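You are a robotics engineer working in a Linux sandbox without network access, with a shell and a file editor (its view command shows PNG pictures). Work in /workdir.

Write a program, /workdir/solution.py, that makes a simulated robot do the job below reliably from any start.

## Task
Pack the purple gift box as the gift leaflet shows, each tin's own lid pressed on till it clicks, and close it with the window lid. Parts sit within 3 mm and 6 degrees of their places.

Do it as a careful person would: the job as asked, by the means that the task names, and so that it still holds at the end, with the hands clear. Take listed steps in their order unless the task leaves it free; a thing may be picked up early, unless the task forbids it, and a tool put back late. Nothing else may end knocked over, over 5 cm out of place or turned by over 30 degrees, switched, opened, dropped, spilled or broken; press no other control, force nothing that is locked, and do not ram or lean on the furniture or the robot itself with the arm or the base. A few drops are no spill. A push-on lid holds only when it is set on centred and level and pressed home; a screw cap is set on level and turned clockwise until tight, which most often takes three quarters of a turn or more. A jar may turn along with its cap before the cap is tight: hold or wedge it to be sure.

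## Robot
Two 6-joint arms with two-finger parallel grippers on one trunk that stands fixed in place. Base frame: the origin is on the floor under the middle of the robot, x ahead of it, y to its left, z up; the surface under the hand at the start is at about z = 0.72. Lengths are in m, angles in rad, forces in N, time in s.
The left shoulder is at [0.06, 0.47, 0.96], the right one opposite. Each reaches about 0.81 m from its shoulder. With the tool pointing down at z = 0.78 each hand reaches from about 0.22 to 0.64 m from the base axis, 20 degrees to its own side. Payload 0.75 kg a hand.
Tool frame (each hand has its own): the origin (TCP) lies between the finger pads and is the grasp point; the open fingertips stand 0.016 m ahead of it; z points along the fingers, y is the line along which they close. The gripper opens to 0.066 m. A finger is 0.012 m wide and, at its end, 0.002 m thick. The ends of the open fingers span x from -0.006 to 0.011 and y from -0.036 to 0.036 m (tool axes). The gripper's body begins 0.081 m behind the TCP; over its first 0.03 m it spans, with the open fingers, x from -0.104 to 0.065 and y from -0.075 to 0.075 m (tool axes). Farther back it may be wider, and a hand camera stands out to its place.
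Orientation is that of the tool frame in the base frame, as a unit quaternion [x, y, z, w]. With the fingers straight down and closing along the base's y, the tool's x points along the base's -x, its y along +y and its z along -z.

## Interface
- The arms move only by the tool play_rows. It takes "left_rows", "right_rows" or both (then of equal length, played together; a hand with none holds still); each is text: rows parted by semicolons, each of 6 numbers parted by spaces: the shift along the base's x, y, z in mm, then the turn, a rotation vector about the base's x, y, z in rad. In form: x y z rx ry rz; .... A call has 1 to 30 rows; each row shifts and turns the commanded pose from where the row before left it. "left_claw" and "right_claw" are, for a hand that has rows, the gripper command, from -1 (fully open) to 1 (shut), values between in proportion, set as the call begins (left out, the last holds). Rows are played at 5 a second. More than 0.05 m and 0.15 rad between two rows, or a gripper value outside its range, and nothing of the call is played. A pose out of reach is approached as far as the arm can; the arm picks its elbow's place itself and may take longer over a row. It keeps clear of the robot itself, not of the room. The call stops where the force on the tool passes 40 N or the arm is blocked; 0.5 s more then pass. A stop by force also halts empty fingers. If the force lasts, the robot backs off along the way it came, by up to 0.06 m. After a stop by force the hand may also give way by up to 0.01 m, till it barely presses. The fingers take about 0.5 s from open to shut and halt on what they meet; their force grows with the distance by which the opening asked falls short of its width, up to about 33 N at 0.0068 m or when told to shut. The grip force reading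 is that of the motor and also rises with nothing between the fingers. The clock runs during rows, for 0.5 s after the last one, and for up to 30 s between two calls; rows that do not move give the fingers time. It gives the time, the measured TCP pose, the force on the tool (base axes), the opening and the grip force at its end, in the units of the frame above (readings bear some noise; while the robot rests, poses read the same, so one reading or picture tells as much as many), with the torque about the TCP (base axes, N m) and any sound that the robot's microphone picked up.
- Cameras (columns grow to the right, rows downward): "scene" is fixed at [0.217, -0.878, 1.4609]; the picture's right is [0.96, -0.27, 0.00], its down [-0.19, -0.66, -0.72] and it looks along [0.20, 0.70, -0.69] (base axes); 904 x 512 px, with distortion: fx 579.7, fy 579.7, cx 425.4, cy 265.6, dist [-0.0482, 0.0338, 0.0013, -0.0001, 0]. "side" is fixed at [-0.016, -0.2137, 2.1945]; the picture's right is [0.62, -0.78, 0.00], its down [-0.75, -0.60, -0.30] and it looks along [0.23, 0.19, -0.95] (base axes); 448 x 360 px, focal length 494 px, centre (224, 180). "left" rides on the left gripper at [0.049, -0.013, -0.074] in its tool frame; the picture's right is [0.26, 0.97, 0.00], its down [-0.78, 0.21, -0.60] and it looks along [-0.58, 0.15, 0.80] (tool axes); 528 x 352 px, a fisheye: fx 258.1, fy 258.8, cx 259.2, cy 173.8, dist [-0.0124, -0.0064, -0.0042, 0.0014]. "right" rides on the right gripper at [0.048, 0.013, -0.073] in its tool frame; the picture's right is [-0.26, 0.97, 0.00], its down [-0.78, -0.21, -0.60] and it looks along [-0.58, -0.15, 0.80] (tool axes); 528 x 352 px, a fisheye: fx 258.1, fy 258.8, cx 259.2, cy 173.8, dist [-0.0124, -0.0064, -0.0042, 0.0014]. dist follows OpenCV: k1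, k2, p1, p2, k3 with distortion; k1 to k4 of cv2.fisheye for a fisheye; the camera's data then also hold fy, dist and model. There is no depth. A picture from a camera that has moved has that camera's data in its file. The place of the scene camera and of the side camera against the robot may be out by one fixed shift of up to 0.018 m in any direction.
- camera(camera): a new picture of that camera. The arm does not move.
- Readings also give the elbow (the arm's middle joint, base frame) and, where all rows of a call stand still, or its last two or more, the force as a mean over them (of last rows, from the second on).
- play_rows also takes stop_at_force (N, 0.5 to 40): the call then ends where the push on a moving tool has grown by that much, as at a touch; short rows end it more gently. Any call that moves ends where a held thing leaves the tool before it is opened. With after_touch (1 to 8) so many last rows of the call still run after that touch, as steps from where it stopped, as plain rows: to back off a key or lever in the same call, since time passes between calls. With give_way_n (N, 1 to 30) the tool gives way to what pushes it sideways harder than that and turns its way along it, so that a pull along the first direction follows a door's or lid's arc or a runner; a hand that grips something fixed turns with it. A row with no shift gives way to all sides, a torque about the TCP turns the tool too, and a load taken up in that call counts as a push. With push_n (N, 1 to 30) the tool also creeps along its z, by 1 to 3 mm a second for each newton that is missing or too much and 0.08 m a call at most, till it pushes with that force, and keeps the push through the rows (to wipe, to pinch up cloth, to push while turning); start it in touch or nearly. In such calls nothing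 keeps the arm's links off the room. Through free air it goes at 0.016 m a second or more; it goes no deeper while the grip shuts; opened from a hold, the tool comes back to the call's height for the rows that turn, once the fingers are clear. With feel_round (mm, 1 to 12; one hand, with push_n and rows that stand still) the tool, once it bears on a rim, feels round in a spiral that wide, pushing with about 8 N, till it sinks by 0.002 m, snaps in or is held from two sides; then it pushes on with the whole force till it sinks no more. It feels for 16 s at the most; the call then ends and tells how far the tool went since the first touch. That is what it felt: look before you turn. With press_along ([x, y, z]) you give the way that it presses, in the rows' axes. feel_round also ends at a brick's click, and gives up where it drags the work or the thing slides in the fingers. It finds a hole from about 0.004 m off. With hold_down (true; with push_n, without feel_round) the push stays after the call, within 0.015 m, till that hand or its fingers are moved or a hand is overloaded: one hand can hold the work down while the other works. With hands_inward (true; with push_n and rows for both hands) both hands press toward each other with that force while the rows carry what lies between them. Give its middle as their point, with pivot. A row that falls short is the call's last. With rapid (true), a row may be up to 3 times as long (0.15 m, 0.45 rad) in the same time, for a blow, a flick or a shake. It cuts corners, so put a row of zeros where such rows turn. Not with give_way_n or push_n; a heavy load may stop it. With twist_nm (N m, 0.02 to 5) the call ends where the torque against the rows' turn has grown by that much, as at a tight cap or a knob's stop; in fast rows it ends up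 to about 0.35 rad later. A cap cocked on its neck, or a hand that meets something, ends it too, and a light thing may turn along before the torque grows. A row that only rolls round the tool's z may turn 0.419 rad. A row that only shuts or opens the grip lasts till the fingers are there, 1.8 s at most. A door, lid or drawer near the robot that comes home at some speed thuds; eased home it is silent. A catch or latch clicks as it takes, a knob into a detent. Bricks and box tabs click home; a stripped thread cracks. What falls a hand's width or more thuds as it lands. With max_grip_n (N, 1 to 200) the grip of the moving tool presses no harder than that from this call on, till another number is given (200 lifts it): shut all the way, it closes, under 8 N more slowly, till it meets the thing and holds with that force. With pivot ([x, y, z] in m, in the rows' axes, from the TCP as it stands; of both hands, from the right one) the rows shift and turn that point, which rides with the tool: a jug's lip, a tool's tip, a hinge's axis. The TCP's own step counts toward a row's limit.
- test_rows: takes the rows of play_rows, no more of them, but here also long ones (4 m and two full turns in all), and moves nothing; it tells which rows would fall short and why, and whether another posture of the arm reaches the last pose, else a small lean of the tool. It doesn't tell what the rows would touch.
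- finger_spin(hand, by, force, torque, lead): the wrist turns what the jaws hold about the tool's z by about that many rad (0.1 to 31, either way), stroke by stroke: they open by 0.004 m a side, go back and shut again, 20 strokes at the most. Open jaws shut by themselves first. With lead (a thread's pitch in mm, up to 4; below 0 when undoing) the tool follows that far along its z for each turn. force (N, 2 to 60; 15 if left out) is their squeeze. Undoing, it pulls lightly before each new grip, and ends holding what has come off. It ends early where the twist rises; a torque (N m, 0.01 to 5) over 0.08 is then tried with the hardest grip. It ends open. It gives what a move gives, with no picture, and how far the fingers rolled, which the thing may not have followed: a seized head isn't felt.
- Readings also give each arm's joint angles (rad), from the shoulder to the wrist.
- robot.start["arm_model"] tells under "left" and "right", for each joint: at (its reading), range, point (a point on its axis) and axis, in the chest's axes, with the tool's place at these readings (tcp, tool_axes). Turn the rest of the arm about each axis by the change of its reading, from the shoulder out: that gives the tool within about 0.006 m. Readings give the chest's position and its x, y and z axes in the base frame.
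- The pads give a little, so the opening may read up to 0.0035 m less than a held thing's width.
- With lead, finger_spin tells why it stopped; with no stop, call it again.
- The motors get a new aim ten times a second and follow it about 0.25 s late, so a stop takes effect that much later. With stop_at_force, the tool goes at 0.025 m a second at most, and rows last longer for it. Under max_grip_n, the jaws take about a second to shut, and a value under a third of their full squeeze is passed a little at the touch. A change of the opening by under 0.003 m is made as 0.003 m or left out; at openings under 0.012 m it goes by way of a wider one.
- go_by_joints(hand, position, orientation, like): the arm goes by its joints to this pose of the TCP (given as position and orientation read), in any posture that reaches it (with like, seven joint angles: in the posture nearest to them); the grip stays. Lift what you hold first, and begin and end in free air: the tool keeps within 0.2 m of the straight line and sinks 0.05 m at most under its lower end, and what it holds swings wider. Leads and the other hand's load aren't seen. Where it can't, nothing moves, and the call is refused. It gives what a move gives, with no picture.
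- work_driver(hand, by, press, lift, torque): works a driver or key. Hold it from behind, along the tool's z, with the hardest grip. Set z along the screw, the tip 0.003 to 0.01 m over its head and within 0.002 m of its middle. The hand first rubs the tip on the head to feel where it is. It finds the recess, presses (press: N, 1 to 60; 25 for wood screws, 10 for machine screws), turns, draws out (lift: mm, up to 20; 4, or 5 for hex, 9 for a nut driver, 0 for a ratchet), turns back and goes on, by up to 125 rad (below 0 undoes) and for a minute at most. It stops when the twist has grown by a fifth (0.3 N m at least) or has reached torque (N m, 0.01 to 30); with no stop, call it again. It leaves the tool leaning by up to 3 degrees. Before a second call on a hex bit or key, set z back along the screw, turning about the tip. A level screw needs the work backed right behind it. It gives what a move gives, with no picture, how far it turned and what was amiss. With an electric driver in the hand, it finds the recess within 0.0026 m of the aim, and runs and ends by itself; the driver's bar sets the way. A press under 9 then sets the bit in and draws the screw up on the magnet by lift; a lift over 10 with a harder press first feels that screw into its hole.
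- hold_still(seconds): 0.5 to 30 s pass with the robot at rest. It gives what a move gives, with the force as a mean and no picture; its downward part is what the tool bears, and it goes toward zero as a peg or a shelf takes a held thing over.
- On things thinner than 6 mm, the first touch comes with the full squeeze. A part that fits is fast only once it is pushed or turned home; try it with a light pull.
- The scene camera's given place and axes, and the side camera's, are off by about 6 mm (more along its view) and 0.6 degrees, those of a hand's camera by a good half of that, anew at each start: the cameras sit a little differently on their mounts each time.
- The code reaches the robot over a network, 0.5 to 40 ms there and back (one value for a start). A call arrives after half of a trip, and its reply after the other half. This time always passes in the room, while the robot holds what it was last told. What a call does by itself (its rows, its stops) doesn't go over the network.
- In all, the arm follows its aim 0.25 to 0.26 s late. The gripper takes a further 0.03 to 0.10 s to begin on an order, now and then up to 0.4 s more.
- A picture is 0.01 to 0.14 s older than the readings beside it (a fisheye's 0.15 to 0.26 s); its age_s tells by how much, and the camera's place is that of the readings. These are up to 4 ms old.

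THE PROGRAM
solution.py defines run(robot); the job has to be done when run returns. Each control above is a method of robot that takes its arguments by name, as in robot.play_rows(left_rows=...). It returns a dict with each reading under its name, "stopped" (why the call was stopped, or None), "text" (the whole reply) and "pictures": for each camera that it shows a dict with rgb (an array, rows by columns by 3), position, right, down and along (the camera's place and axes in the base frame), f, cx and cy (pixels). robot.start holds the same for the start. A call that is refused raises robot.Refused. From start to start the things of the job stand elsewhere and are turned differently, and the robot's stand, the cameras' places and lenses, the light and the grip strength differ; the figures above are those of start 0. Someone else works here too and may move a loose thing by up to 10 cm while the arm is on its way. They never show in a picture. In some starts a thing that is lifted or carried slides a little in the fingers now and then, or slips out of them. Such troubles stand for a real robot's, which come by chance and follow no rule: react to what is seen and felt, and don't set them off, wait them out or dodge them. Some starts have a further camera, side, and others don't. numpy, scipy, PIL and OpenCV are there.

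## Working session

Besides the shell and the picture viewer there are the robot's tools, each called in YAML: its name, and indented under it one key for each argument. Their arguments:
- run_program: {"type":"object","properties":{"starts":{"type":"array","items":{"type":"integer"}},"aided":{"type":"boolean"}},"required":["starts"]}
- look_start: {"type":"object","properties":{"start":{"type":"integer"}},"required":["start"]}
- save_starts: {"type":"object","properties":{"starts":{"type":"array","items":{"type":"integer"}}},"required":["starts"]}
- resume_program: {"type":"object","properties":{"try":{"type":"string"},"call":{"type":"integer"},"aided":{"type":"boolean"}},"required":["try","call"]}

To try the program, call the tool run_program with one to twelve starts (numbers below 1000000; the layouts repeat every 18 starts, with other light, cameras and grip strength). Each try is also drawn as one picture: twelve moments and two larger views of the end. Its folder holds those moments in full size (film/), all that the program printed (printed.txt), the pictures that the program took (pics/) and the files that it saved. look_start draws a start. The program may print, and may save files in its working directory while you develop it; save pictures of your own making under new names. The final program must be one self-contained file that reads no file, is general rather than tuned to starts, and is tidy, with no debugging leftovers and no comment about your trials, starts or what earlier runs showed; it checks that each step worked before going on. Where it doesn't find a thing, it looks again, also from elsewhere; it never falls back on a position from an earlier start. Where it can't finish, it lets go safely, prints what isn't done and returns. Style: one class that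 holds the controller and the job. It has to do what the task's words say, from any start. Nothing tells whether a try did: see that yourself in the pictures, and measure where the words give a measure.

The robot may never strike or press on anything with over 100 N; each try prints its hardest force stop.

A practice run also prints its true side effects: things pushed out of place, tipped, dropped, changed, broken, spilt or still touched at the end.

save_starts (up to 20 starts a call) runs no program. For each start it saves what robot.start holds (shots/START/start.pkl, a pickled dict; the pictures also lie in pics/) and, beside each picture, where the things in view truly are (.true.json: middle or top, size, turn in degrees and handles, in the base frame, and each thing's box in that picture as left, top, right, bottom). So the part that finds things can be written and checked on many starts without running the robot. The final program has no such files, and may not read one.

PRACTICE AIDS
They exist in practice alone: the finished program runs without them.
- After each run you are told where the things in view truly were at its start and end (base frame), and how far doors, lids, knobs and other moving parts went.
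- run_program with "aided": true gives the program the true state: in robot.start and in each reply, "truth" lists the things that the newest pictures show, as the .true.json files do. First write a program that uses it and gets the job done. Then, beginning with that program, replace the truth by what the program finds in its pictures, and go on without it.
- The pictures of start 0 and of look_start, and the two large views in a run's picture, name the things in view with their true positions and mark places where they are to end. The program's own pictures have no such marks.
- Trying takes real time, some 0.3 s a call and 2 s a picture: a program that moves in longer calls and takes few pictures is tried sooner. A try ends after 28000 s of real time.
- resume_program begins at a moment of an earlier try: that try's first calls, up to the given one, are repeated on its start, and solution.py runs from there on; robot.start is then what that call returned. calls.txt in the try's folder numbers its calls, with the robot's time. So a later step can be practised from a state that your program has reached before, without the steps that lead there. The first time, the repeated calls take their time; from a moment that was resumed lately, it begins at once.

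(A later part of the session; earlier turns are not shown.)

```bash
cd /workdir && cat src/c_box.py
```

```text
    # ---------------------------------------------------------------- cameras and calibration

    def look(self, camera):
        """A new picture, with the camera's true pose as far as it is known."""
        view = dict(self.robot.camera(camera=camera)["pictures"][camera], camera=camera)
        axes = np.column_stack([view["right"], view["down"], view["along"]])
        view["pose"] = frame(Rotation.from_matrix(axes).as_matrix(), view["position"])
        if camera in HANDS:
            view["joints"] = self.joints(camera)
            view["opening"] = self.reading[camera + "_opening"]
            view["mount"] = inverse(self.forward(camera, view["joints"])[0]) @ view["pose"]
            view["tool"], view["pose"] = self.camera_pose(view)
        self.prepare(view)
        return view

    def camera_pose(self, view):
        errors = self.errors[view["camera"]]
        tool = self.forward(view["camera"], view["joints"] + errors[:6])[0]
        return tool, tool @ view["mount"] @ frame(turn(errors[9:]), errors[6:9])

    def prepare(self, view):
        """Takes the camera's colour cast out, by the table's green, and marks what the fingers leave free."""
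        rgb = cv2.GaussianBlur(view["rgb"].astype(np.float32), (0, 0), 0.6)
        if view["camera"] not in self.balance:
            seen = sample(rgb, pixels(view, plane(flat(0.5, 0, TABLE), 0.15, 0.55, 0.005))).reshape(-1, 3)
            seen = seen[seen.min(1) > 35]
            order = np.argsort(seen[:, 1] / seen[:, 0])
            green = np.median(seen[order[len(order) * 72 // 100:len(order) * 95 // 100]], axis=0)
            self.balance[view["camera"]] = (TABLE_COLOUR * green[1] / green).astype(np.float32)
        view["smooth"] = rgb = rgb * self.balance[view["camera"]]
        view["layers"] = np.dstack([rgb[..., 1], rgb[..., 1] - rgb[..., 2]])
        r, g, b = cv2.split(cv2.GaussianBlur(rgb, (0, 0), 0.7) + 4)
        view["purple"] = ((r > 1.2 * g) & (b > 1.15 * g) & (b > 0.7 * r)).astype(np.float32)
        view["cream"] = ((g > 100) & (r > 0.93 * g) & (r < 1.22 * g) & (b > 0.66 * g)).astype(np.float32)
        view["free"] = np.ones(g.shape, np.uint8)
        if view["camera"] in HANDS:
            rows, columns = np.indices(g.shape)
            view["free"][(np.hypot(rows - view["cy"], columns - view["cx"]) > 255) | (rows > 320)] = 0
            for side in (1, -1):
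                corners = (FINGER + [0, view["opening"] / 2, 0]) * [1, side, 1]
                blank(view["free"], pixels(view, apply(view["tool"], polygon(corners))))

    @staticmethod
    def hidden(view, points, bodies):
        """Which points the round parts (shape, pose) hide from the camera."""
        rays = view["pose"][:3, 3] - points
        covered = np.zeros(len(points), bool)
        for shape, pose in bodies:
            middle = apply(pose, shape.height / 2 * UP)
            low, high = (np.maximum(middle[2] + side * shape.height / 2 - points[:, 2], 0) / rays[:, 2] for side in (-1, 1))
            nearest = ((middle - points) * rays)[:, :2].sum(1) / ((rays[:, :2] ** 2).sum(1) + 1e-9)
            gaps = (points + np.clip(nearest, low, high)[:, None] * rays - middle)[:, :2]
            covered |= np.linalg.norm(gaps, axis=1) < shape.radius + 0.0015
        return covered

    def search_box(self, view, centre, span, yaws):
        """Matches the pattern of the cream insert and the purple about it; gives the best score and pose."""
        step = 0.003
        spots = plane(np.eye(4), 0.144, 0.144, step)
        grid = plane(flat(*centre[:2], INSERT), span + 0.144, span + 0.144, step)
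        seen = sample((view["cream"] - view["purple"]) * view["free"], pixels(view, grid))
        empty = [not any(part["pocket"] == i for part in self.packed()) for i in range(len(POCKETS))]
        best = (-1.0, None)
        for yaw in yaws:
            local = (spots @ turn([0, 0, yaw]))[..., :2]
            holes = np.linalg.norm(local[..., None, :] - POCKETS[:, :2], axis=-1) < POCKETS[:, 2]
            inside = (np.abs(local) < CARD[:2]).all(-1)
            cream = inside & ~holes.any(-1)
            purple = holes[..., empty].any(-1) | (~inside & (np.abs(local) < FLANGE[:2]).all(-1))
            scores = cv2.matchTemplate(seen, np.float32(cream / cream.sum() - purple / purple.sum()), cv2.TM_CCORR) / 2
            row, column = np.unravel_index(scores.argmax(), scores.shape)
            if scores[row, column] > best[0]:
                best = (scores[row, column], flat(*grid[row + len(spots) // 2, column + len(spots) // 2], yaw))
        return best

    @staticmethod
    def edge_profiles(view, image, points, tangents, outward, reach):
        """Slopes of an image across the given model edges, every half pixel out to the reach."""
        uv = pixels(view, points)
        along = pixels(view, points + 1e-4 * tangents) - uv
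        normals = np.c_[along[:, 1], -along[:, 0]] / np.linalg.norm(along, axis=1)[:, None]
        normals *= np.sign((normals * (pixels(view, points + 1e-4 * outward) - uv)).sum(1))[:, None]
        offsets = np.arange(-reach - 1, reach + 1.01, 0.5)
        values = sample(image, uv[:, None] + offsets[:, None] * normals[:, None])
        inside = sample(view["free"], uv[:, None] + offsets[::2, None] * normals[:, None]).all(1)
        return uv, normals, offsets[2:-2], values[:, 4:] - values[:, :-4], inside

    @staticmethod
    def peaks(offsets, slopes):
        k = slopes[:, 1:-1].argmax(1) + 1
        rows = np.arange(len(k))
        a, b, c = slopes[rows, k - 1], slopes[rows, k], slopes[rows, k + 1]
        return offsets[k] + 0.25 * np.clip((a - c) / np.minimum(a - 2 * b + c, -1e-6), -1, 1), b

    @staticmethod
    def align(view, pose, points, targets, normals, scale, prior, belief):
        """Moves a pose till its points show on the edges found; gives it, the misses and their weight."""
        for _ in range(4):
            world = apply(pose, points)
            uv = pixels(view, world)
            misses = ((uv - targets) * normals).sum(1)
            pull = np.stack([((pixels(view, world + 1e-5 * e) - uv) * normals).sum(1) for e in np.eye(3)], 1) / 1e-5
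            jacobian = np.c_[pull, np.cross(world - pose[:3, 3], pull)]
            weights = 1 / (1 + (misses / scale) ** 2) ** 2
            information = jacobian.T @ (jacobian * weights[:, None])
            step = np.linalg.solve(information + belief,
                                   belief @ difference(prior, pose) - jacobian.T @ (weights * misses))
            pose = nudged(pose, step)
        return pose, misses, information

    def fit_edges(self, view, model, guess, belief, reaches, bodies=()):
        """Draws a pose onto its model's edges; gives it, its information and how many edge points fit, of how many."""
        pose = guess
        for reach in reaches:
            points, rising, layers = model(apply(inverse(pose), view["pose"][:3, 3]))
            world, rising = apply(pose, points), rising @ pose[:3, :3].T
            uv, normals, offsets, slopes, seen = self.edge_profiles(
                view, view["layers"], world, np.cross(pose[:3, 2], rising), rising, reach)
            shifts, strength = self.peaks(offsets, slopes[np.arange(len(layers)), :, layers])
            seen &= ~self.hidden(view, world + 0.002 * rising, bodies)
            good = seen & (strength > np.array([18, 9])[layers])
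            if good.sum() < 20:
                return guess, np.zeros((6, 6)), 0, seen.sum()
            targets = uv + shifts[:, None] * normals
            pose, misses, information = self.align(
                view, pose, points[good], targets[good], normals[good], reach / 2, guess, belief)
        return pose, information, (np.abs(misses) < 0.8).sum(), seen.sum()

    @staticmethod
    def box_edges(eye):
        """The box's edges as seen from the eye: points, the way the layer rises across them, and which layer."""
        around = np.tile(ring(32), (len(POCKETS), 1))
        rims = np.repeat(POCKETS, 32, axis=0)
        rims = rims * [1, 1, 0] + around * rims[:, 2:]
        card, outward = rectangle(*CARD)
        wall, flange = rectangle(*WALL)[0], rectangle(*FLANGE)[0]
        slope = ((wall - eye) * outward).sum(1) / eye[2]
        outline = np.where(slope[:, None] > 0.46, wall, flange)
        inside = slope > 0.05
        rims_seen = (np.abs(rims + (eye - rims) * WALL[2] / eye[2])[:, :2] < np.array(CARD[:2]) - 0.002).all(1)
        points = np.r_[rims[rims_seen], card[inside], outline[inside]]
        layers = np.arange(len(points)) >= len(points) - inside.sum()
        return points, np.r_[around[rims_seen], -outward[inside], outward[inside]], layers.astype(int)

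    @staticmethod
    def cover_edges(eye):
        """The same for the window lid: its outline and the ribbon."""
        outline, outward = rectangle(*COVER[:2], count=30)
        beyond = ((eye - outline) * outward).sum(1)
        outline[beyond > 0, 2] = -COVER[2]
        along = np.r_[np.linspace(-0.107, -0.05, 12), np.linspace(0.05, 0.107, 12)]
        behind_bow = np.abs(along + (eye[0] - along) * 0.022 / eye[2]) < 0.046
        along = along[~behind_bow]
        ribbon = np.array([[x, side * RIBBON, 0] for side in (1, -1) for x in along]).reshape(-1, 3)
        points = np.r_[outline, ribbon]
        return points, np.r_[outward, -ribbon * [0, 1 / RIBBON, 0]], np.ones(len(points), int)

    def add_sighting(self, view, pose, information):
        """Refines the arms' joint offsets, the cameras' mounts and the box's place with one more sighting."""
        arm = np.r_[np.c_[np.eye(3), -skew(pose[:3, 3] - view["tool"][:3, 3])], np.c_[np.zeros((3, 3)), np.eye(3)]]
        noise = np.linalg.inv(information + np.eye(6)) * 0.6 ** 2
        noise += arm @ np.diag(np.r_[[0.0003] * 3, [0.0015] * 3] ** 2) @ arm.T
        sighting = dict(camera=view["camera"], joints=view["joints"], mount=view["mount"], place=len(self.places) - 1,
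                        seen=inverse(view["pose"]) @ pose, whiten=np.linalg.inv(np.linalg.cholesky(noise)))
        if self.places:
            miss, jacobian = self.sighting_miss(sighting)
            surprise = miss @ np.linalg.solve(np.eye(6) + jacobian @ self.covariance @ jacobian.T, miss)
            self.note("surprise %.0f" % surprise)
        if not self.places or surprise > 80 or np.linalg.norm(pose[:2, 3] - self.places[-1][:2]) > 0.05:
            sighting["place"] += 1
            self.places.append(np.array([*pose[:2, 3], yaw_of(pose)]))
        self.sightings.append(sighting)
        self.adjust()

    def sighting_miss(self, sighting):
        """How a sighting disagrees with the present estimates, and how that changes with them."""
        hand = sighting["camera"]
        camera = self.camera_pose(sighting)[1]
        pose = camera @ sighting["seen"]
        x, y, yaw = self.places[sighting["place"]]
        jacobian = np.zeros((6, 24 + 3 * len(self.places)))
        first = 12 * HANDS.index(hand)
        jacobian[:, first:first + 6] = self.forward(hand, sighting["joints"] + self.errors[hand][:6], pose[:3, 3])[1]
        jacobian[:3, first + 6:first + 9] = jacobian[3:, first + 9:first + 12] = camera[:3, :3]
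        jacobian[:3, first + 9:first + 12] = -skew(pose[:3, 3] - camera[:3, 3]) @ camera[:3, :3]
        jacobian[[0, 1, 5], 24 + 3 * sighting["place"] + np.arange(3)] = -1
        return sighting["whiten"] @ difference(pose, flat(x, y, INSERT, yaw)), sighting["whiten"] @ jacobian

    def adjust(self):
        spread = np.array([0.02, 0.007, 0.007, 0.05, 0.01, 0.04, 0.003, 0.003, 0.006, 0.006, 0.006, 0.006])
        stiffness = np.r_[np.tile(spread ** -2, 2), np.ones(3 * len(self.places))]
        for _ in range(3):
            information = np.diag(stiffness)
            gradient = stiffness * np.r_[self.errors["left"], self.errors["right"], np.zeros(len(stiffness) - 24)]
            for sighting in self.sightings:
                miss, jacobian = self.sighting_miss(sighting)
                weight = 1 / max(1.0, np.linalg.norm(miss) / 4)
                information += weight * jacobian.T @ jacobian
                gradient += weight * jacobian.T @ miss
            self.covariance = np.linalg.inv(information)
            step = -self.covariance @ gradient
            for index, hand in enumerate(HANDS):
                self.errors[hand] = self.errors[hand] + step[12 * index:12 * index + 12]
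            self.places = list(np.array(self.places) + step[24:].reshape(-1, 3))
        x, y, yaw = self.places[-1]
        self.move_box(flat(x, y, INSERT, yaw))

    def move_box(self, pose):
        self.box = flat(*pose[:2, 3], INSERT, yaw_of(pose))
        for part in self.packed():
            part["pose"] = self.box @ part["seat"]

    def packed(self):
        return [part for part in self.parts if part["seat"] is not None]

    def bodies(self):
        return [(part["shape"], part["pose"]) for part in self.parts if part["pose"] is not None]

    def in_hand(self, view):
        part = self.load and self.load["part"]
        return [(part["shape"], view["tool"] @ self.load["held"])] if part else []

    def viewpoint(self, hand, target, distance, swing=0.0, leans=(-0.25, -0.1, 0.05, 0.2, 0.35)):
        """A pose from which the hand's camera sees the target clear of the fingers, at the first lean in reach."""
        for lean in leans:
            axes = attitude(self.bearing(hand, target) + swing, lean)
            tcp = target - distance * axes @ [-0.25, 0, 0.97] - axes @ [0.049, 0, -0.074]
            tcp[2] = max(tcp[2], CRUISE)
            if self.slack(hand, frame(axes, tcp)) > 0.01:
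                break
        return self.drawn_in(hand, frame(axes, tcp))

    def sight_box(self, hand):
        """Looks for the box from where the hand is, near its last place and then further off; True if it is seen."""
        view = self.look(hand)
        for span, spread in ((0.045, 0.2), (0.15, 1.2)):
            score, guess = self.search_box(view, self.box[:3, 3], span, yaw_of(self.box) + np.arange(-spread, spread, 0.05))
            carried = [(part["shape"], guess @ part["seat"]) for part in self.packed()] + self.in_hand(view)
            pose, information, fitting, seen = self.fit_edges(
                view, self.box_edges, guess, firmness([0.02] * 3 + [0.05] * 3), (9, 7, 5, 3, 2, 2), carried)
            self.note("sight", hand, span, "%.2f" % score, fitting, seen, difference(pose, self.box) * 1000)
            if fitting > max(110, 0.55 * seen):
                if self.ground is None:
                    self.add_sighting(view, pose, information)
                else:
                    self.move_box(pose)
                return True
        return False

    def find_box(self, hand):
        """Looks for the box all over the table: from the fixed camera, then from the hand."""
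        for spot in (None, (0.45, 0.0), (0.35, 0.0), (0.58, 0.0), (0.45, 0.2), (0.45, -0.2)):
            if spot is not None:
                self.travel(hand, self.viewpoint(hand, np.array([*spot, TABLE]), 0.33))
            view = self.look("scene" if spot is None else hand)
            yaws = np.arange(-1.2, 1.2, 0.08) + yaw_of(self.box) if self.packed() else np.arange(0, 2 * np.pi, 0.08)
            score, pose = self.search_box(view, [0.48, 0.0], 0.27, yaws)
            self.note("find", "%.2f" % score, pose[:2, 3] * 1000, np.degrees(yaw_of(pose)))
            if score > 0.3:
                self.move_box(pose)
                self.travel(hand, self.viewpoint(hand, self.box[:3, 3], 0.27, leans=(0.1, 0.25)))
                if self.sight_box(hand):
                    return
        raise RuntimeError("the gift box is not to be seen")

    def revisit_box(self, hand):
        """Measures the box's place anew from above."""
        self.travel(hand, self.viewpoint(hand, self.box[:3, 3], 0.25, leans=(-0.1, 0.1, 0.25)))
        if not self.sight_box(hand):
            self.find_box(hand)

    def refit_box(self, view):
        """Measures the box in a close picture; gives its pose as this camera has it, or None if it has moved."""
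        belief = firmness([0.005, 0.005, 0.001, 0.004, 0.004, 0.02])
        pose, _, fitting, seen = self.fit_edges(view, self.box_edges, self.box, belief, (7, 5, 3, 2, 2),
                                                self.bodies() + self.in_hand(view))
        self.note("  box", fitting, seen, difference(pose, self.box) * 1000)
        if fitting < max(25, 0.45 * seen):
            return None
        self.move_box(pose)
        return pose

    def calibrate(self, hand):
        """Looks at the box from several sides to learn where the hand and its camera truly are."""
        for distance, swing, lean in ((0.22, -1.3, -0.15), (0.2, -2.6, -0.5), (0.25, -1.5, 0.1), (0.2, -0.3, 0.4),
                                      (0.19, 0.2, -0.2), (0.22, 1.3, 0.0), (0.25, 2.6, -0.2), (0.2, 2.3, -0.55),
                                      (0.19, 0.7, 0.25)):
            goal = self.viewpoint(hand, self.box[:3, 3], distance, swing, [lean])
            if self.slack(hand, goal) > 0:
                self.travel(hand, goal)
                self.sight_box(hand)
```

```bash
cd /workdir && cat src/d_survey.py src/e_parts.py
```

```text
    # ---------------------------------------------------------------- finding what is on the table

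    def scan(self, hand):
        """Overlapping pictures of the hand's half of the table."""
        side, views = np.sign(self.links[hand]["shoulder"][1]), []
        stops = [(0.62, 0.1), (0.52, -0.1), (0.42, -0.25), (0.3, -0.3)]
        for y in (0.1, 0.28, 0.46):
            for x, lean in stops:
                self.travel(hand, self.drawn_in(hand, frame(attitude(0, lean), [x, side * y, TABLE + 0.3])))
                views.append(self.look(hand))
            stops.reverse()
        return views

    def look_about(self, spot):
        """Pictures of a place's surroundings from four sides."""
        hand = min(HANDS, key=lambda hand: self.distance(hand, spot))
        self.use(hand)
        views = []
        for offset, swing in zip(ring(4), (0.0, 1.0, 0.0, -1.0)):
            self.travel(hand, self.viewpoint(hand, np.r_[spot[:2], TABLE] + 0.05 * offset, 0.35, swing))
            views.append(self.look(hand))
        return views

    @staticmethod
    def fuse(views, grid, measure, margin=0.0):
        """The mean of what a measure finds in the pictures when they are drawn onto a grid."""
        total = None
        for view in views:
            rays = np.float32(view["pose"][:3, 3] - grid)
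            steep = np.clip(5 * rays[..., 2] / np.linalg.norm(rays, axis=-1) - 3, 0, 1)
            left, top, width, height = cv2.boundingRect(np.uint8(steep > 0))
            window = np.s_[top:top + max(height, 2), left:left + max(width, 2)]
            uv = pixels(view, grid[window])
            weight = steep[window] * cv2.erode(sample(view["free"], uv), disc(margin))
            values = np.dstack([measure(sample(view["smooth"], uv)), np.ones_like(weight)])
            if total is None:
                total = np.zeros(grid.shape[:2] + values.shape[2:], np.float32)
            total[window] += values * weight[..., None]
        return total[..., :-1] / np.maximum(total[..., -1:], 0.5)

    def map_ground(self, views):
        """Maps how far each place is inside the mats, inside the table's edge and inside other furnishings."""
        grid = plane(flat(*MAP[:2], TABLE + MAT / 2), *MAP[2:])
        green, cork = cv2.split(np.uint8(self.fuse(views, grid, materials)[..., :2] > 0.35))
        table, mats = np.zeros_like(green), np.zeros_like(green)
        green = cv2.morphologyEx(green, cv2.MORPH_OPEN, disc(0.012))
        cv2.fillConvexPoly(table, cv2.convexHull(cv2.findNonZero(green)), 1)
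        cork = cv2.morphologyEx(cork * cv2.erode(table, disc(0.004)), cv2.MORPH_OPEN, disc(0.004))
        for outline in cv2.findContours(cv2.morphologyEx(cork, cv2.MORPH_CLOSE, disc(0.012)),
                                        cv2.RETR_EXTERNAL, cv2.CHAIN_APPROX_SIMPLE)[0]:
            if cv2.contourArea(outline) * MAP[4] ** 2 > 0.035:
                cv2.fillConvexPoly(mats, np.int32(np.round(cv2.boxPoints(cv2.minAreaRect(outline)))), 1)
        apart = (beyond(self.box, FLANGE, grid) > 0.015) & (beyond(self.cover, COVER, grid) > 0.025)
        other = cv2.morphologyEx(np.uint8((table > 0) & (green + mats == 0) & apart), cv2.MORPH_OPEN, disc(0.045))
        other = cv2.morphologyEx(cv2.dilate(other, disc(0.004)), cv2.MORPH_CLOSE, disc(0.03))
        self.ground = np.dstack([signed_distance(mask) for mask in (mats, table, other)]).astype(np.float32)
        depth = np.cumsum(other, axis=1) * MAP[4]
        self.scenery = np.c_[grid[::15, ::15, :2].reshape(-1, 2), np.full(depth[::15, ::15].size, 0.025),
                             TABLE + 0.02 + 2 * depth[::15, ::15].ravel()][other[::15, ::15].ravel() > 0]

    def ground_at(self, points):
        """The map's three distances at the given places."""
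        cells = (np.asarray(points)[..., :2] - MAP[:2] + MAP[2:4]) / MAP[4]
        return sample(self.ground, cells[None])[0] if cells.ndim < 3 else sample(self.ground, cells)

    def footing(self, shape, points):
        """How high a part's foot is if it stands at these places: on the table, on a mat, across its edge or in the box."""
        off_mat = -self.ground_at(points)[..., 0]
        height = np.where(off_mat < shape.radius, MAT * shape.radius / (shape.radius + np.maximum(off_mat, 0)), 0)
        return np.where(beyond(self.box, WALL, points) < 0, INSERT + FLOOR / 2, TABLE + height)

    def likeness(self, views, shape, area):
        """Over an area of the map: the tops' places, how much each is like this shape's, and its colour."""
        grid = plane(flat(*area[:2], 0), *area[2:4], MAP[4])
        grid[..., 2] = cv2.GaussianBlur(self.footing(shape, grid), (0, 0), 2) + shape.height
        spots = plane(np.eye(4), 0.032, 0.032, MAP[4])
        radii, angles = np.linalg.norm(spots, axis=2), 2 * np.arctan2(spots[..., 1], spots[..., 0])
        rim, top = np.exp(-((radii - shape.edges[0][1]) / 0.0014) ** 2), 1.0 * (radii < 0.75 * shape.edges[0][1])
        rim, top = rim / rim.sum(), top / top.sum()

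        def measure(image):
            field = edge_directions(image, 25)
            round_edge = sum(cv2.filter2D(field[..., i], -1, rim * wave(angles)) for i, wave in enumerate((np.cos, np.sin)))
            inside = cv2.filter2D(np.dstack([materials(image)[..., :2].sum(2), image]), -1, top)
            return np.dstack([round_edge - 0.4 * inside[..., 0], inside[..., 1:]])

        fused = self.fuse(views, grid, measure, shape.radius)
        ground = self.ground_at(grid)
        scores = fused[..., 0] * (ground[..., 1] > 0) * (ground[..., 2] < 0)
        return grid, scores, fused[..., [1, 3]] / (fused[..., [2]] + 1)

    def locate(self, views, area=MAP):
        """Gives the parts whose place isn't known the likeliest places that no other part has."""
        missing, maps, offers = [part for part in self.parts if part["pose"] is None], {}, []
        for part in missing:
            shape = part["shape"]
            if shape.height not in maps:
                maps[shape.height] = self.likeness(views, shape, area)
            grid, scores, colours = maps[shape.height]
            scores = scores - 4 * np.abs(colours - np.clip(colours, *part["colour"].T)).sum(2)
            peaks = (scores > 0.3) & (scores == cv2.dilate(scores, disc(0.008)))
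            offers += [(score, part, top) for score, top in zip(scores[peaks], grid[peaks])]
        for score, part, top in sorted(offers, key=lambda offer: -offer[0]):
            gaps = [np.linalg.norm(pose[:2, 3] - top[:2]) - shape.radius for shape, pose in self.bodies()]
            if part["pose"] is None and min(gaps, default=1) > 0.6 * part["shape"].radius:
                foot, tilt, _ = min(self.stances(part["shape"], top), key=lambda way: way[2])
                part["pose"] = frame(turn(tilt), [*(top - part["shape"].height * turn(tilt)[:, 2])[:2], foot])
                self.note("located", part["name"], top * 1000, "%.2f" % score)

    def sort_metals(self, views):
        """Tells gold, black and silver apart: by the tins' necks and by the lids' tops."""
        for shape, radius, height, facing in ((TIN, 0.027, 0.032, 0.3), (LID, 0.017, 0.012, -1.0)):
            group, found = [part for part in self.parts if part["shape"] is shape], []
            for part in group:
                points, colours = apply(part["pose"], ring(24) * radius + height * UP), []
                for view in views:
                    rays = view["pose"][:3, 3] - points
                    rays /= np.linalg.norm(rays, axis=1)[:, None]
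                    uv = pixels(view, points)
                    seen = (sample(view["free"], uv) > 0) & ((rays * ring(24)).sum(1) > facing) & (rays[:, 2] > 0.6)
                    colours += list(sample(view["smooth"], uv)[seen])
                found.append((np.median(colours, axis=0) + 8, part["pose"]))
            found.sort(key=lambda entry: entry[0][2] / entry[0][1])
            found[1:] = sorted(found[1:], key=lambda entry: entry[0][1])
            self.note("metals", [entry[0] for entry in found])
            for part, (_, pose) in zip(group, found):
                part["pose"] = pose

    def search_cover(self, views, area=MAP):
        """Finds the window lid by its ribbon and its outline."""
        step = 0.004
        grid = plane(flat(*area[:2], TABLE + MAT + COVER[2]), area[2] + 0.05, area[3] + 0.05, step)
        seen = np.ascontiguousarray(self.fuse(views, grid, materials)[..., 2:])
        spots = plane(np.eye(4), 0.144, 0.144, step)
        best = (0.7, self.cover)
        for yaw in np.arange(0, np.pi, 0.05):
            local = np.abs(spots @ turn([0, 0, yaw]))
            outside = beyond(np.eye(4), COVER, local)
            ribbon, outline = (local[..., 1] < RIBBON) & (outside < 0), np.abs(outside + 0.002) < 0.004
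            flanks = (np.abs(local[..., 1] - 0.025) < 0.01) & (outside < 0)
            pattern = np.dstack([outline / outline.sum(), ribbon / ribbon.sum() - flanks / flanks.sum()])
            scores = cv2.matchTemplate(seen, np.float32(pattern), cv2.TM_CCORR)
            row, column = np.unravel_index(scores.argmax(), scores.shape)
            if scores[row, column] > best[0]:
                best = (scores[row, column], flat(*grid[row + len(spots) // 2, column + len(spots) // 2], yaw))
        self.note("cover", "%.2f" % best[0])
        self.cover = best[1]
    # ---------------------------------------------------------------- measuring the round parts

    @staticmethod
    def visible_edges(view, shape, pose, count=60):
        """Points of a part's edge circles that the camera can see, and their outward directions."""
        eye = apply(inverse(pose), view["pose"][:3, 3])
        around, mouth = ring(count), shape.edges[0][1]
        points, outward = [], []
        for height, radius, side in shape.edges:
            circle = around * radius + height * UP
            at_top = circle + (eye - circle) * (shape.height - height) / (eye[2] - height)
            seen = side * (np.hypot(*at_top.T[:2]) - mouth) >= abs(side) * 0.002
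            if side > 0:
                seen &= around @ eye > radius + 0.004
            points.append(circle[seen])
            outward.append(around[seen])
        return np.concatenate(points), np.concatenate(outward)

    def match_part(self, view, shape, poses, costs, reach):
        """Slides each pose's edges over the picture, up to reach pixels; gives the best score and pose."""
        field, free = edge_directions(cv2.GaussianBlur(view["smooth"], (0, 0), 0.6), 14), view["free"].astype(np.float32)
        layers = np.pad(np.dstack([field * free[..., None], free]), ((100, 100), (100, 100), (0, 0)))
        size = 2 * reach + 1
        best = (-1.0, poses[0])
        for pose, cost in zip(poses, costs):
            points, outward = self.visible_edges(view, shape, pose)
            world = apply(pose, points)
            uv = pixels(view, world)
            along = pixels(view, world + 1e-4 * np.cross(UP, outward) @ pose[:3, :3].T) - uv
            angles = 2 * np.arctan2(along[:, 0], -along[:, 1])
            corners = np.clip(np.round(uv).astype(int) + 100 - reach, 0, np.array(layers.shape[1::-1]) - size)
            windows = np.array([layers[v:v + size, u:u + size] for u, v in corners])
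            total = np.tensordot(np.cos(angles), windows[..., 0], 1) + np.tensordot(np.sin(angles), windows[..., 1], 1)
            scores = total / np.maximum(windows[..., 2].sum(0), 0.5 * len(points)) - cost
            row, column = np.unravel_index(scores.argmax(), scores.shape)
            if scores[row, column] > best[0]:
                best = (scores[row, column], self.shifted(view, pose, shape.height, [column - reach, row - reach]))
        return best

    @staticmethod
    def shifted(view, pose, height, shift):
        """The pose moved level so that its point at the given height shows shifted by so many pixels."""
        spots = apply(pose, height * UP) + np.array([[0, 0, 0], [1e-4, 0, 0], [0, 1e-4, 0]])
        uv = pixels(view, spots)
        step = np.linalg.solve((uv[1:] - uv[0]).T / 1e-4, shift)
        return nudged(pose, np.r_[step, np.zeros(4)])

    def fit_part(self, view, shape, pose, prior, belief):
        """Draws a part's pose onto its edges; gives it and the share of its visible edges that fit."""
        for reach in (2.5, 2, 1.5):
            points, outward = self.visible_edges(view, shape, pose)
            outward = outward @ pose[:3, :3].T
            uv, normals, offsets, slopes, free = self.edge_profiles(
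                view, view["smooth"], apply(pose, points), np.cross(pose[:3, 2], outward), outward, reach)
            shifts, strength = self.peaks(offsets, np.linalg.norm(slopes, axis=2))
            good = free & (strength > 9) & (np.abs(shifts) < reach - 0.3)
            if good.sum() < 12:
                return pose, 0.0
            targets = uv + shifts[:, None] * normals
            pose, misses, _ = self.align(view, pose, points[good], targets[good], normals[good], 1.2, prior, belief)
        return pose, (np.abs(misses) < 0.8).sum() / max(free.sum(), 30)

    def stances(self, shape, spot):
        """The ways in which a part may stand at a spot: height of its foot, its tilt, and how unlikely that is."""
        tilts = list(ring(8) * 0.17) + list(ring(12) * 0.32)
        if beyond(self.box, WALL, spot) < 0:
            level = [(INSERT + FLOOR + shape.rise, np.zeros(3), 0.0), (INSERT + shape.rise * 1.4, np.zeros(3), 0.03)]
            return level + [(INSERT + FLOOR / 2 + shape.rise * 1.3, tilt, 0.03) for tilt in tilts]
        off_mat, east, north = -self.ground_at(spot + 0.004 * np.array([[0, 0, 0], [1, 0, 0], [0, 1, 0]]))[:, 0]
        ways = [(TABLE + MAT, np.zeros(3), np.clip(20 * (off_mat - 0.003), 0, 0.2)),
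                (TABLE, np.zeros(3), np.clip(20 * (shape.radius - 0.004 - off_mat), 0, 0.2))]
        if -0.006 < off_mat < shape.radius + 0.004:
            downhill = np.arctan2(north - off_mat, east - off_mat)
            for out in np.clip(off_mat + np.array([-0.004, 0, 0.004]), 0, shape.radius):
                angle = np.arcsin(MAT / (shape.radius + out))
                ways += [(TABLE + shape.radius * np.sin(angle), angle * turn([0, 0, downhill + swing])[:, 1],
                          0.06 * abs(swing)) for swing in (0, -0.4, 0.4, -0.8, 0.8)]
        return ways

    def measure_part(self, view, shape, spot, reach):
        """The pose of a part that stands, level or tilted, near the spot; and how well it fits."""
        ways = self.stances(shape, spot)
        poses = [frame(turn(tilt), [*spot[:2], foot]) for foot, tilt, _ in ways]
        distance = np.linalg.norm(view["pose"][:3, 3] - apply(poses[0], shape.height * UP))
        score, pose = self.match_part(view, shape, poses, [way[2] for way in ways], int(reach / distance * view["f"]))
        lean = 0.05 if tilt_of(pose) > 0.01 else 0.004
        belief = firmness([0.01, 0.01, 0.0007, lean, lean, 0.001], lever=shape.height * pose[:3, 2])
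        return self.fit_part(view, shape, pose, pose, belief)[0], score

    def measure_held(self, view, shape, held, slip=1.0):
        """A held part's pose in the tool's frame, allowing for so much of a slip; and how well it fits."""
        tool = view["tool"]
        pinch = np.array([0, 0, TIP - 0.005])
        poses, costs = [], []
        for drop in (0.0, 0.003, 0.006, -0.003):
            for swing in (0.0, -0.08, 0.08, -0.17, 0.17, -0.3, 0.3):
                slipped = frame(turn([0, swing, 0]), pinch + drop * UP) @ frame(np.eye(3), -pinch)
                poses.append(tool @ slipped @ held)
                costs.append((0.3 * abs(swing) + 15 * abs(drop)) / slip)
        score, pose = self.match_part(view, shape, poses, costs, 9)
        belief = firmness([0.003, 0.0007, 0.001, 0.01, 0.025, 0.01], tool[:3, :3], apply(tool, pinch) - pose[:3, 3])
        return inverse(tool) @ self.fit_part(view, shape, pose, pose, belief)[0], score
```

```bash
cd /workdir && cat src/f_plan.py
```

```text
    # ---------------------------------------------------------------- planning

    @staticmethod
    def hull(width):
        """Points on the outside of the fingers, and of the camera and the gripper's body (tool axes)."""
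        finger = [[x * (0.006 + 0.15 * back), side * (width / 2 + y * (0.002 + 0.5 * back)), TIP - back]
                  for back in (0, 0.004, 0.008, 0.014, 0.022, 0.034, 0.05)
                  for x in (-1, 0, 1) for y in (0, 1) for side in (-1, 1)]
        body = [[x, y, -0.079] for x in np.linspace(-0.104, 0.066, 7) for y in np.linspace(-0.075, 0.075, 6)]
        camera = [[x, y, -0.066] for x in (0.035, 0.066) for y in (-0.03, 0, 0.03)]
        return np.array(finger), np.array(body + camera)

    def obstacles(self, but=(), walls=True, scenery=True):
        """What stands about, as upright cylinders: x, y, radius, top."""
        rows = [[*apply(part["pose"], part["shape"].height / 2 * UP)[:2], part["shape"].radius,
                 apply(part["pose"], part["shape"].height * UP)[2]]
                for part in self.parts if part["pose"] is not None and not any(part is other for other in but)]
        corners = np.array([[-1, -1, 0], [1, -1, 0], [1, 1, 0], [-1, 1, 0]])
        if walls:
            rows += [[x, y, 0.002, z + WALL[2]] for x, y, z in apply(self.box, polygon(corners * WALL, 30))]
        if self.cover is not None:
            rows += [[x, y, 0.01, z] for x, y, z in apply(self.cover, polygon(corners * (np.array(COVER) - 0.008), 10))]
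            rows += [[x, y, 0.015, z + 0.022] for x, y, z in apply(self.cover, [[x, 0, 0] for x in (-0.03, 0, 0.03)])]
        return np.array(rows + (list(self.scenery) if scenery else [])).reshape(-1, 4)

    def hindrance(self, hand, tool, hull, obstacles):
        """How awkward a pose is, by reach and by what the hand comes near; above 1 it won't do."""
        slack = min(self.slack(hand, tool), self.slack(hand, lifted(tool, 0.03)))
        if slack < 0:
            return 3.0 - slack
        fingers, body = (apply(tool, points) for points in hull)
        cost = 0.6 * max(0, 1 - slack / 0.03) ** 2 + max(0, (STAND + 0.01 - body[:, 0].min()) / 0.03) ** 2
        distances = np.linalg.norm(obstacles[:, :2] - tool[:2, 3], axis=1) - obstacles[:, 2]
        for points, room, span in ((fingers, 0.004, 0.09), (body, 0.015, 0.18)):
            near = obstacles[(distances < span) & (obstacles[:, 3] > points[:, 2].min() - room)]
            beside = np.linalg.norm(points[:, None, :2] - near[:, :2], axis=2) - near[:, 2]
            gap = np.maximum(beside, points[:, None, 2] - near[:, 3]).min(initial=room)
            cost += 0.8 * (1 - gap / room) ** 2
        return cost

    @staticmethod
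    def gape(shape):
        return min(OPEN, 2 * shape.radius + 0.014)

    @staticmethod
    def grasp_pose(shape, pose, yaw, lean):
        """The tool's pose with its fingertips on a part."""
        axes = turn(np.cross(UP, pose[:3, 2])) @ attitude(yaw, lean)
        pinch = apply(pose, (shape.tips + 0.005 + 0.003 * abs(lean)) * UP)
        return frame(axes, pinch - (TIP - 0.005) * axes[:, 2])

    def stack(self, part):
        """A part together with the packed one that it goes into or onto."""
        return [part] + [other for other in self.packed() if other["pocket"] == part["pocket"] and other is not part]

    def seat_for(self, part):
        """Where a part belongs (box frame), and how far it sinks from the rim to get there."""
        for base in self.stack(part)[1:]:
            return lifted(base["seat"], part["shape"].rise), base["shape"].height - part["shape"].rise
        return flat(*POCKETS[part["pocket"], :2], FLOOR), -FLOOR

    def best_grasp(self, hand, part, pose, lean, width):
        """The least awkward way to have the fingers on a part at this pose and lean: cost and yaw."""
        obstacles, hull, options = self.obstacles(self.stack(part)), self.hull(width), []
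        for swing in np.arange(-13, 14) * 0.2:
            yaw = self.bearing(hand, pose[:3, 3]) + swing
            cost = self.hindrance(hand, self.grasp_pose(part["shape"], pose, yaw, lean), hull, obstacles)
            again = sum(abs(wrap(yaw - tried)) < 0.5 for tried in part["tried"])
            askew = abs(pose[:2, 2] @ [np.cos(yaw), np.sin(yaw)])
            options.append((cost + 0.04 * abs(swing) + 0.1 * again + askew, yaw))
        return min(options)

    def plan_move(self, hand, part, source, target, leans):
        """Cost, hand, yaw and lean of the best grasp that takes a part from one pose to another."""
        shape, options = part["shape"], [(9.0, hand, 0.0, 0.0)]
        for lean in leans:
            if self.distance(hand, [source[:3, 3], target[:3, 3]]).max() < 0.605 + 0.2 * abs(lean):
                taking, yaw = self.best_grasp(hand, part, source, lean, self.gape(shape))
                leaving = self.best_grasp(hand, part, target, lean, 2 * shape.radius + 0.005)[0]
                options.append((max(taking, leaving) + 0.3 * min(taking, leaving) + 0.6 * abs(lean), hand, yaw, lean))
        return min(options)

    def strain(self, hand, points):
        """A rough cost of working at these places: nothing when near, 1 at the end of the arm's reach."""
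        far = np.maximum(self.distance(hand, points) - 0.56, 0) / 0.1
        return np.minimum(far ** 2, 9) + (np.maximum(STAND + 0.09 - np.asarray(points)[..., 0], 0) / 0.04) ** 2

    def free_spots(self, part, hands):
        """Flat and empty places to put a part down, those that suit the hands best first."""
        shape = part["shape"]
        spots = plane(flat(*MAP[:2], TABLE), *MAP[2:4], 0.015).reshape(-1, 3)
        mat, table, other = self.ground_at(spots).T
        things = self.obstacles([part], scenery=False)
        room = np.linalg.norm(spots[:, None, :2] - things[:, :2], axis=2) - things[:, 2] - shape.radius
        room = (room - 0.5 * (things[:, 3] - TABLE)).min(1)
        good = (np.abs(mat) > shape.radius + 0.007) & (table > shape.radius + 0.012) & (other < -0.1) & (room > 0.006)
        for pose in [self.box] + ([] if self.cover is None else [self.cover]):
            good &= beyond(pose, FLANGE, spots) > 0
        costs = sum(self.strain(hand, spots) for hand in hands) + 10 * np.maximum(0.03 - room, 0)
        costs += 0.5 * np.linalg.norm(spots - self.box[:3, 3], axis=1)
        chosen = []
        for spot in (spots + np.outer(mat > 0, MAT * UP))[good][np.argsort(costs[good])]:
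            if len(chosen) < 3 and all(np.linalg.norm(spot - other) > 0.04 for other in chosen):
                chosen.append(spot)
        return [flat(*spot) for spot in chosen]

    def plan_part(self, part):
        """The next leg of a part's way into the box: hand, yaw, lean and, unless it goes straight there, a spot."""
        source, target = part["pose"], self.box @ self.seat_for(part)[0]
        options = [self.plan_move(hand, part, source, target, LEANS) + (None,) for hand in HANDS]
        if min(option[0] for option in options) > 0.7:
            first = min(HANDS, key=lambda hand: self.distance(hand, source[:3, 3]))
            for second in HANDS:
                for spot in self.free_spots(part, (first, second)) if self.strain(second, target[:3, 3]) < 2 else ():
                    there = self.plan_move(first, part, source, spot, LEANS + (0.55, 0.7))
                    onward = self.plan_move(second, part, spot, target, LEANS)[0]
                    options.append((0.4 + 0.5 * there[0] + onward,) + there[1:] + (spot,))
        best = min(options, key=lambda option: option[0])
        self.note("plan", part["name"], "%.2f" % best[0], best[1], "yaw %.2f lean %.2f" % best[2:4],
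                  None if best[4] is None else best[4][:3, 3] * 1000, [round(option[0], 2) for option in options])
        if best[0] > 3:
            raise RuntimeError("the %s is out of reach" % part["name"])
        return best[1:]

    def plan_release(self, hand, part, held, target):
        """Cost and pose of the held part at the target, turned about its axis as suits the hand best."""
        obstacles, hull, options = self.obstacles(self.stack(part)), self.hull(2 * part["shape"].radius + 0.005), []
        for spin in np.arange(48) * np.pi / 24:
            pose = target @ flat(0, 0, 0, spin)
            tool = pose @ inverse(held)
            cost = self.hindrance(hand, tool, hull, obstacles)
            options.append((cost + 0.04 * abs(self.solve(hand, tool)[0][5]), pose))
        return min(options, key=lambda option: option[0])

    @staticmethod
    def knot_grasp(flip, lean):
        """The tool's pose on the knot of the bow, in the window lid's frame."""
        axes = attitude(flip, lean)
        return frame(axes, 0.01 * UP - (TIP - 0.006) * axes[:, 2])

    def knot_cost(self, hand, cover, lean):
        """Cost and side of holding the window lid at a pose, leaning along its ribbon."""
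        options = []
        for flip in (0, np.pi):
            tool = cover @ self.knot_grasp(flip, lean)
            slack = min(self.slack(hand, tool), self.slack(hand, lifted(tool, 0.04)))
            options.append((min(3, max(0, 1 - slack / 0.015) ** 2 * 0.6) + 3 * (slack < 0), flip))
        return min(options)

    def station_cost(self, box):
        """How hard the rest of the job is with the box at this pose; the step at hand counts most."""
        loose = [part for part in self.parts if part["seat"] is None and part["pose"] is not None]
        sides = [min(HANDS, key=lambda hand: self.distance(hand, part["pose"][:3, 3])) for part in loose]
        pockets = apply(box, POCKETS * [1, 1, 0])
        strains = {hand: self.strain(hand, pockets) for hand in HANDS}
        cost = 0.0
        for part, side in zip(loose, sides):
            effort = min(strains[hand][part["pocket"]] + 0.8 * (hand != side) for hand in HANDS)
            cost += effort * (1.0 if side == sides[0] else 0.4)
        hand = min(HANDS, key=lambda hand: self.distance(hand, self.cover[:3, 3]))
        closed = box @ flat(0, 0, FLANGE[2] + COVER[2])
        closing = min(self.knot_cost(hand, closed, lean)[0] + 2.5 * lean for lean in KNOT_LEANS)
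        return cost + closing * (0.5 if loose else 2.0)

    def way_is_free(self, goal):
        """Whether the box can slide to a pose, past the mats and the parts and short of the table's edge."""
        outline = np.r_[rectangle(*FLANGE[:2], count=8)[0], [[x * FLANGE[0], y * FLANGE[1], 0] for x in (-1, 1) for y in (-1, 1)]]
        things = self.obstacles(self.packed(), walls=False)
        step, margins = difference(goal, self.box), []
        for share in np.linspace(0, 1, 6):
            pose = nudged(self.box, step * share)
            mat, table, _ = self.ground_at(apply(pose, outline)).T
            gap = (beyond(pose, FLANGE, things[:, :3]) - things[:, 2]).min(initial=1)
            margins.append([-mat.max() - 0.007, table.min() + 0.012, gap - 0.012])
        return (np.array(margins) >= np.minimum(margins[0], 0) - 0.0005).all()

    def plan_station(self):
        """A place to slide the box to, if that makes the rest of the job enough easier."""
        present = self.station_cost(self.box)
        if present < 1.0:
            return None
        options = []
        for x in np.arange(-0.2, 0.061, 0.01):
            for y in np.arange(-0.1, 0.101, 0.01):
                for yaw in (0, -0.12, 0.12, -0.25, 0.25, -0.4, 0.4):
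                    goal = nudged(self.box, np.array([x, y, 0, 0, 0, yaw]))
                    if self.ground_at(apply(goal, rectangle(*WALL[:2], count=2)[0]))[:, 0].max() < 0 and self.way_is_free(goal):
                        options.append((self.station_cost(goal) + 0.9 + 3 * np.hypot(x, y) + abs(yaw), len(options), goal))
        cost, _, goal = min(options, default=(present, 0, None))
        self.note("station %.2f -> %.2f of %d" % (present, cost, len(options)))
        return goal if cost < present else None

    def plan_pinch(self, goal):
        """The hand and its pose, in the box's frame, for pinching the wall and sliding the box to the goal."""
        obstacles, hull, options = self.obstacles(walls=False), self.hull(0.018), []
        ahead = self.obstacles(self.packed(), walls=False)
        for point, outward in zip(*rectangle(0.1053, 0.0803, 0.002, 15)):
            if abs(point[0]) > 0.092 and abs(point[1]) > 0.068:
                continue
            for side in (np.pi / 2, -np.pi / 2):
                for lean in (0, 0.2, 0.4):
                    axes = attitude(np.arctan2(outward[1], outward[0]) + side, lean)
                    pinch = frame(axes, point + 0.007 * np.sin(lean) * UP - TIP * axes[:, 2])
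                    lever = np.abs(np.cross(apply(self.box, point) - self.box[:3, 3], goal[:3, 3] - self.box[:3, 3])[2])
                    for hand in HANDS:
                        cost = max(self.hindrance(hand, self.box @ pinch, hull, obstacles),
                                   self.hindrance(hand, goal @ pinch, hull, ahead))
                        options.append((cost + lean + 20 * lever + 0.1 * (hand != self.working), len(options), hand, pinch))
        cost, _, hand, pinch = min(options)
        self.note("pinch %.2f" % cost, hand, pinch[:3, 3] * 1000, difference(goal, self.box) * 1000)
        if cost > 2:
            raise RuntimeError("the box can't be taken hold of")
        return hand, pinch
```

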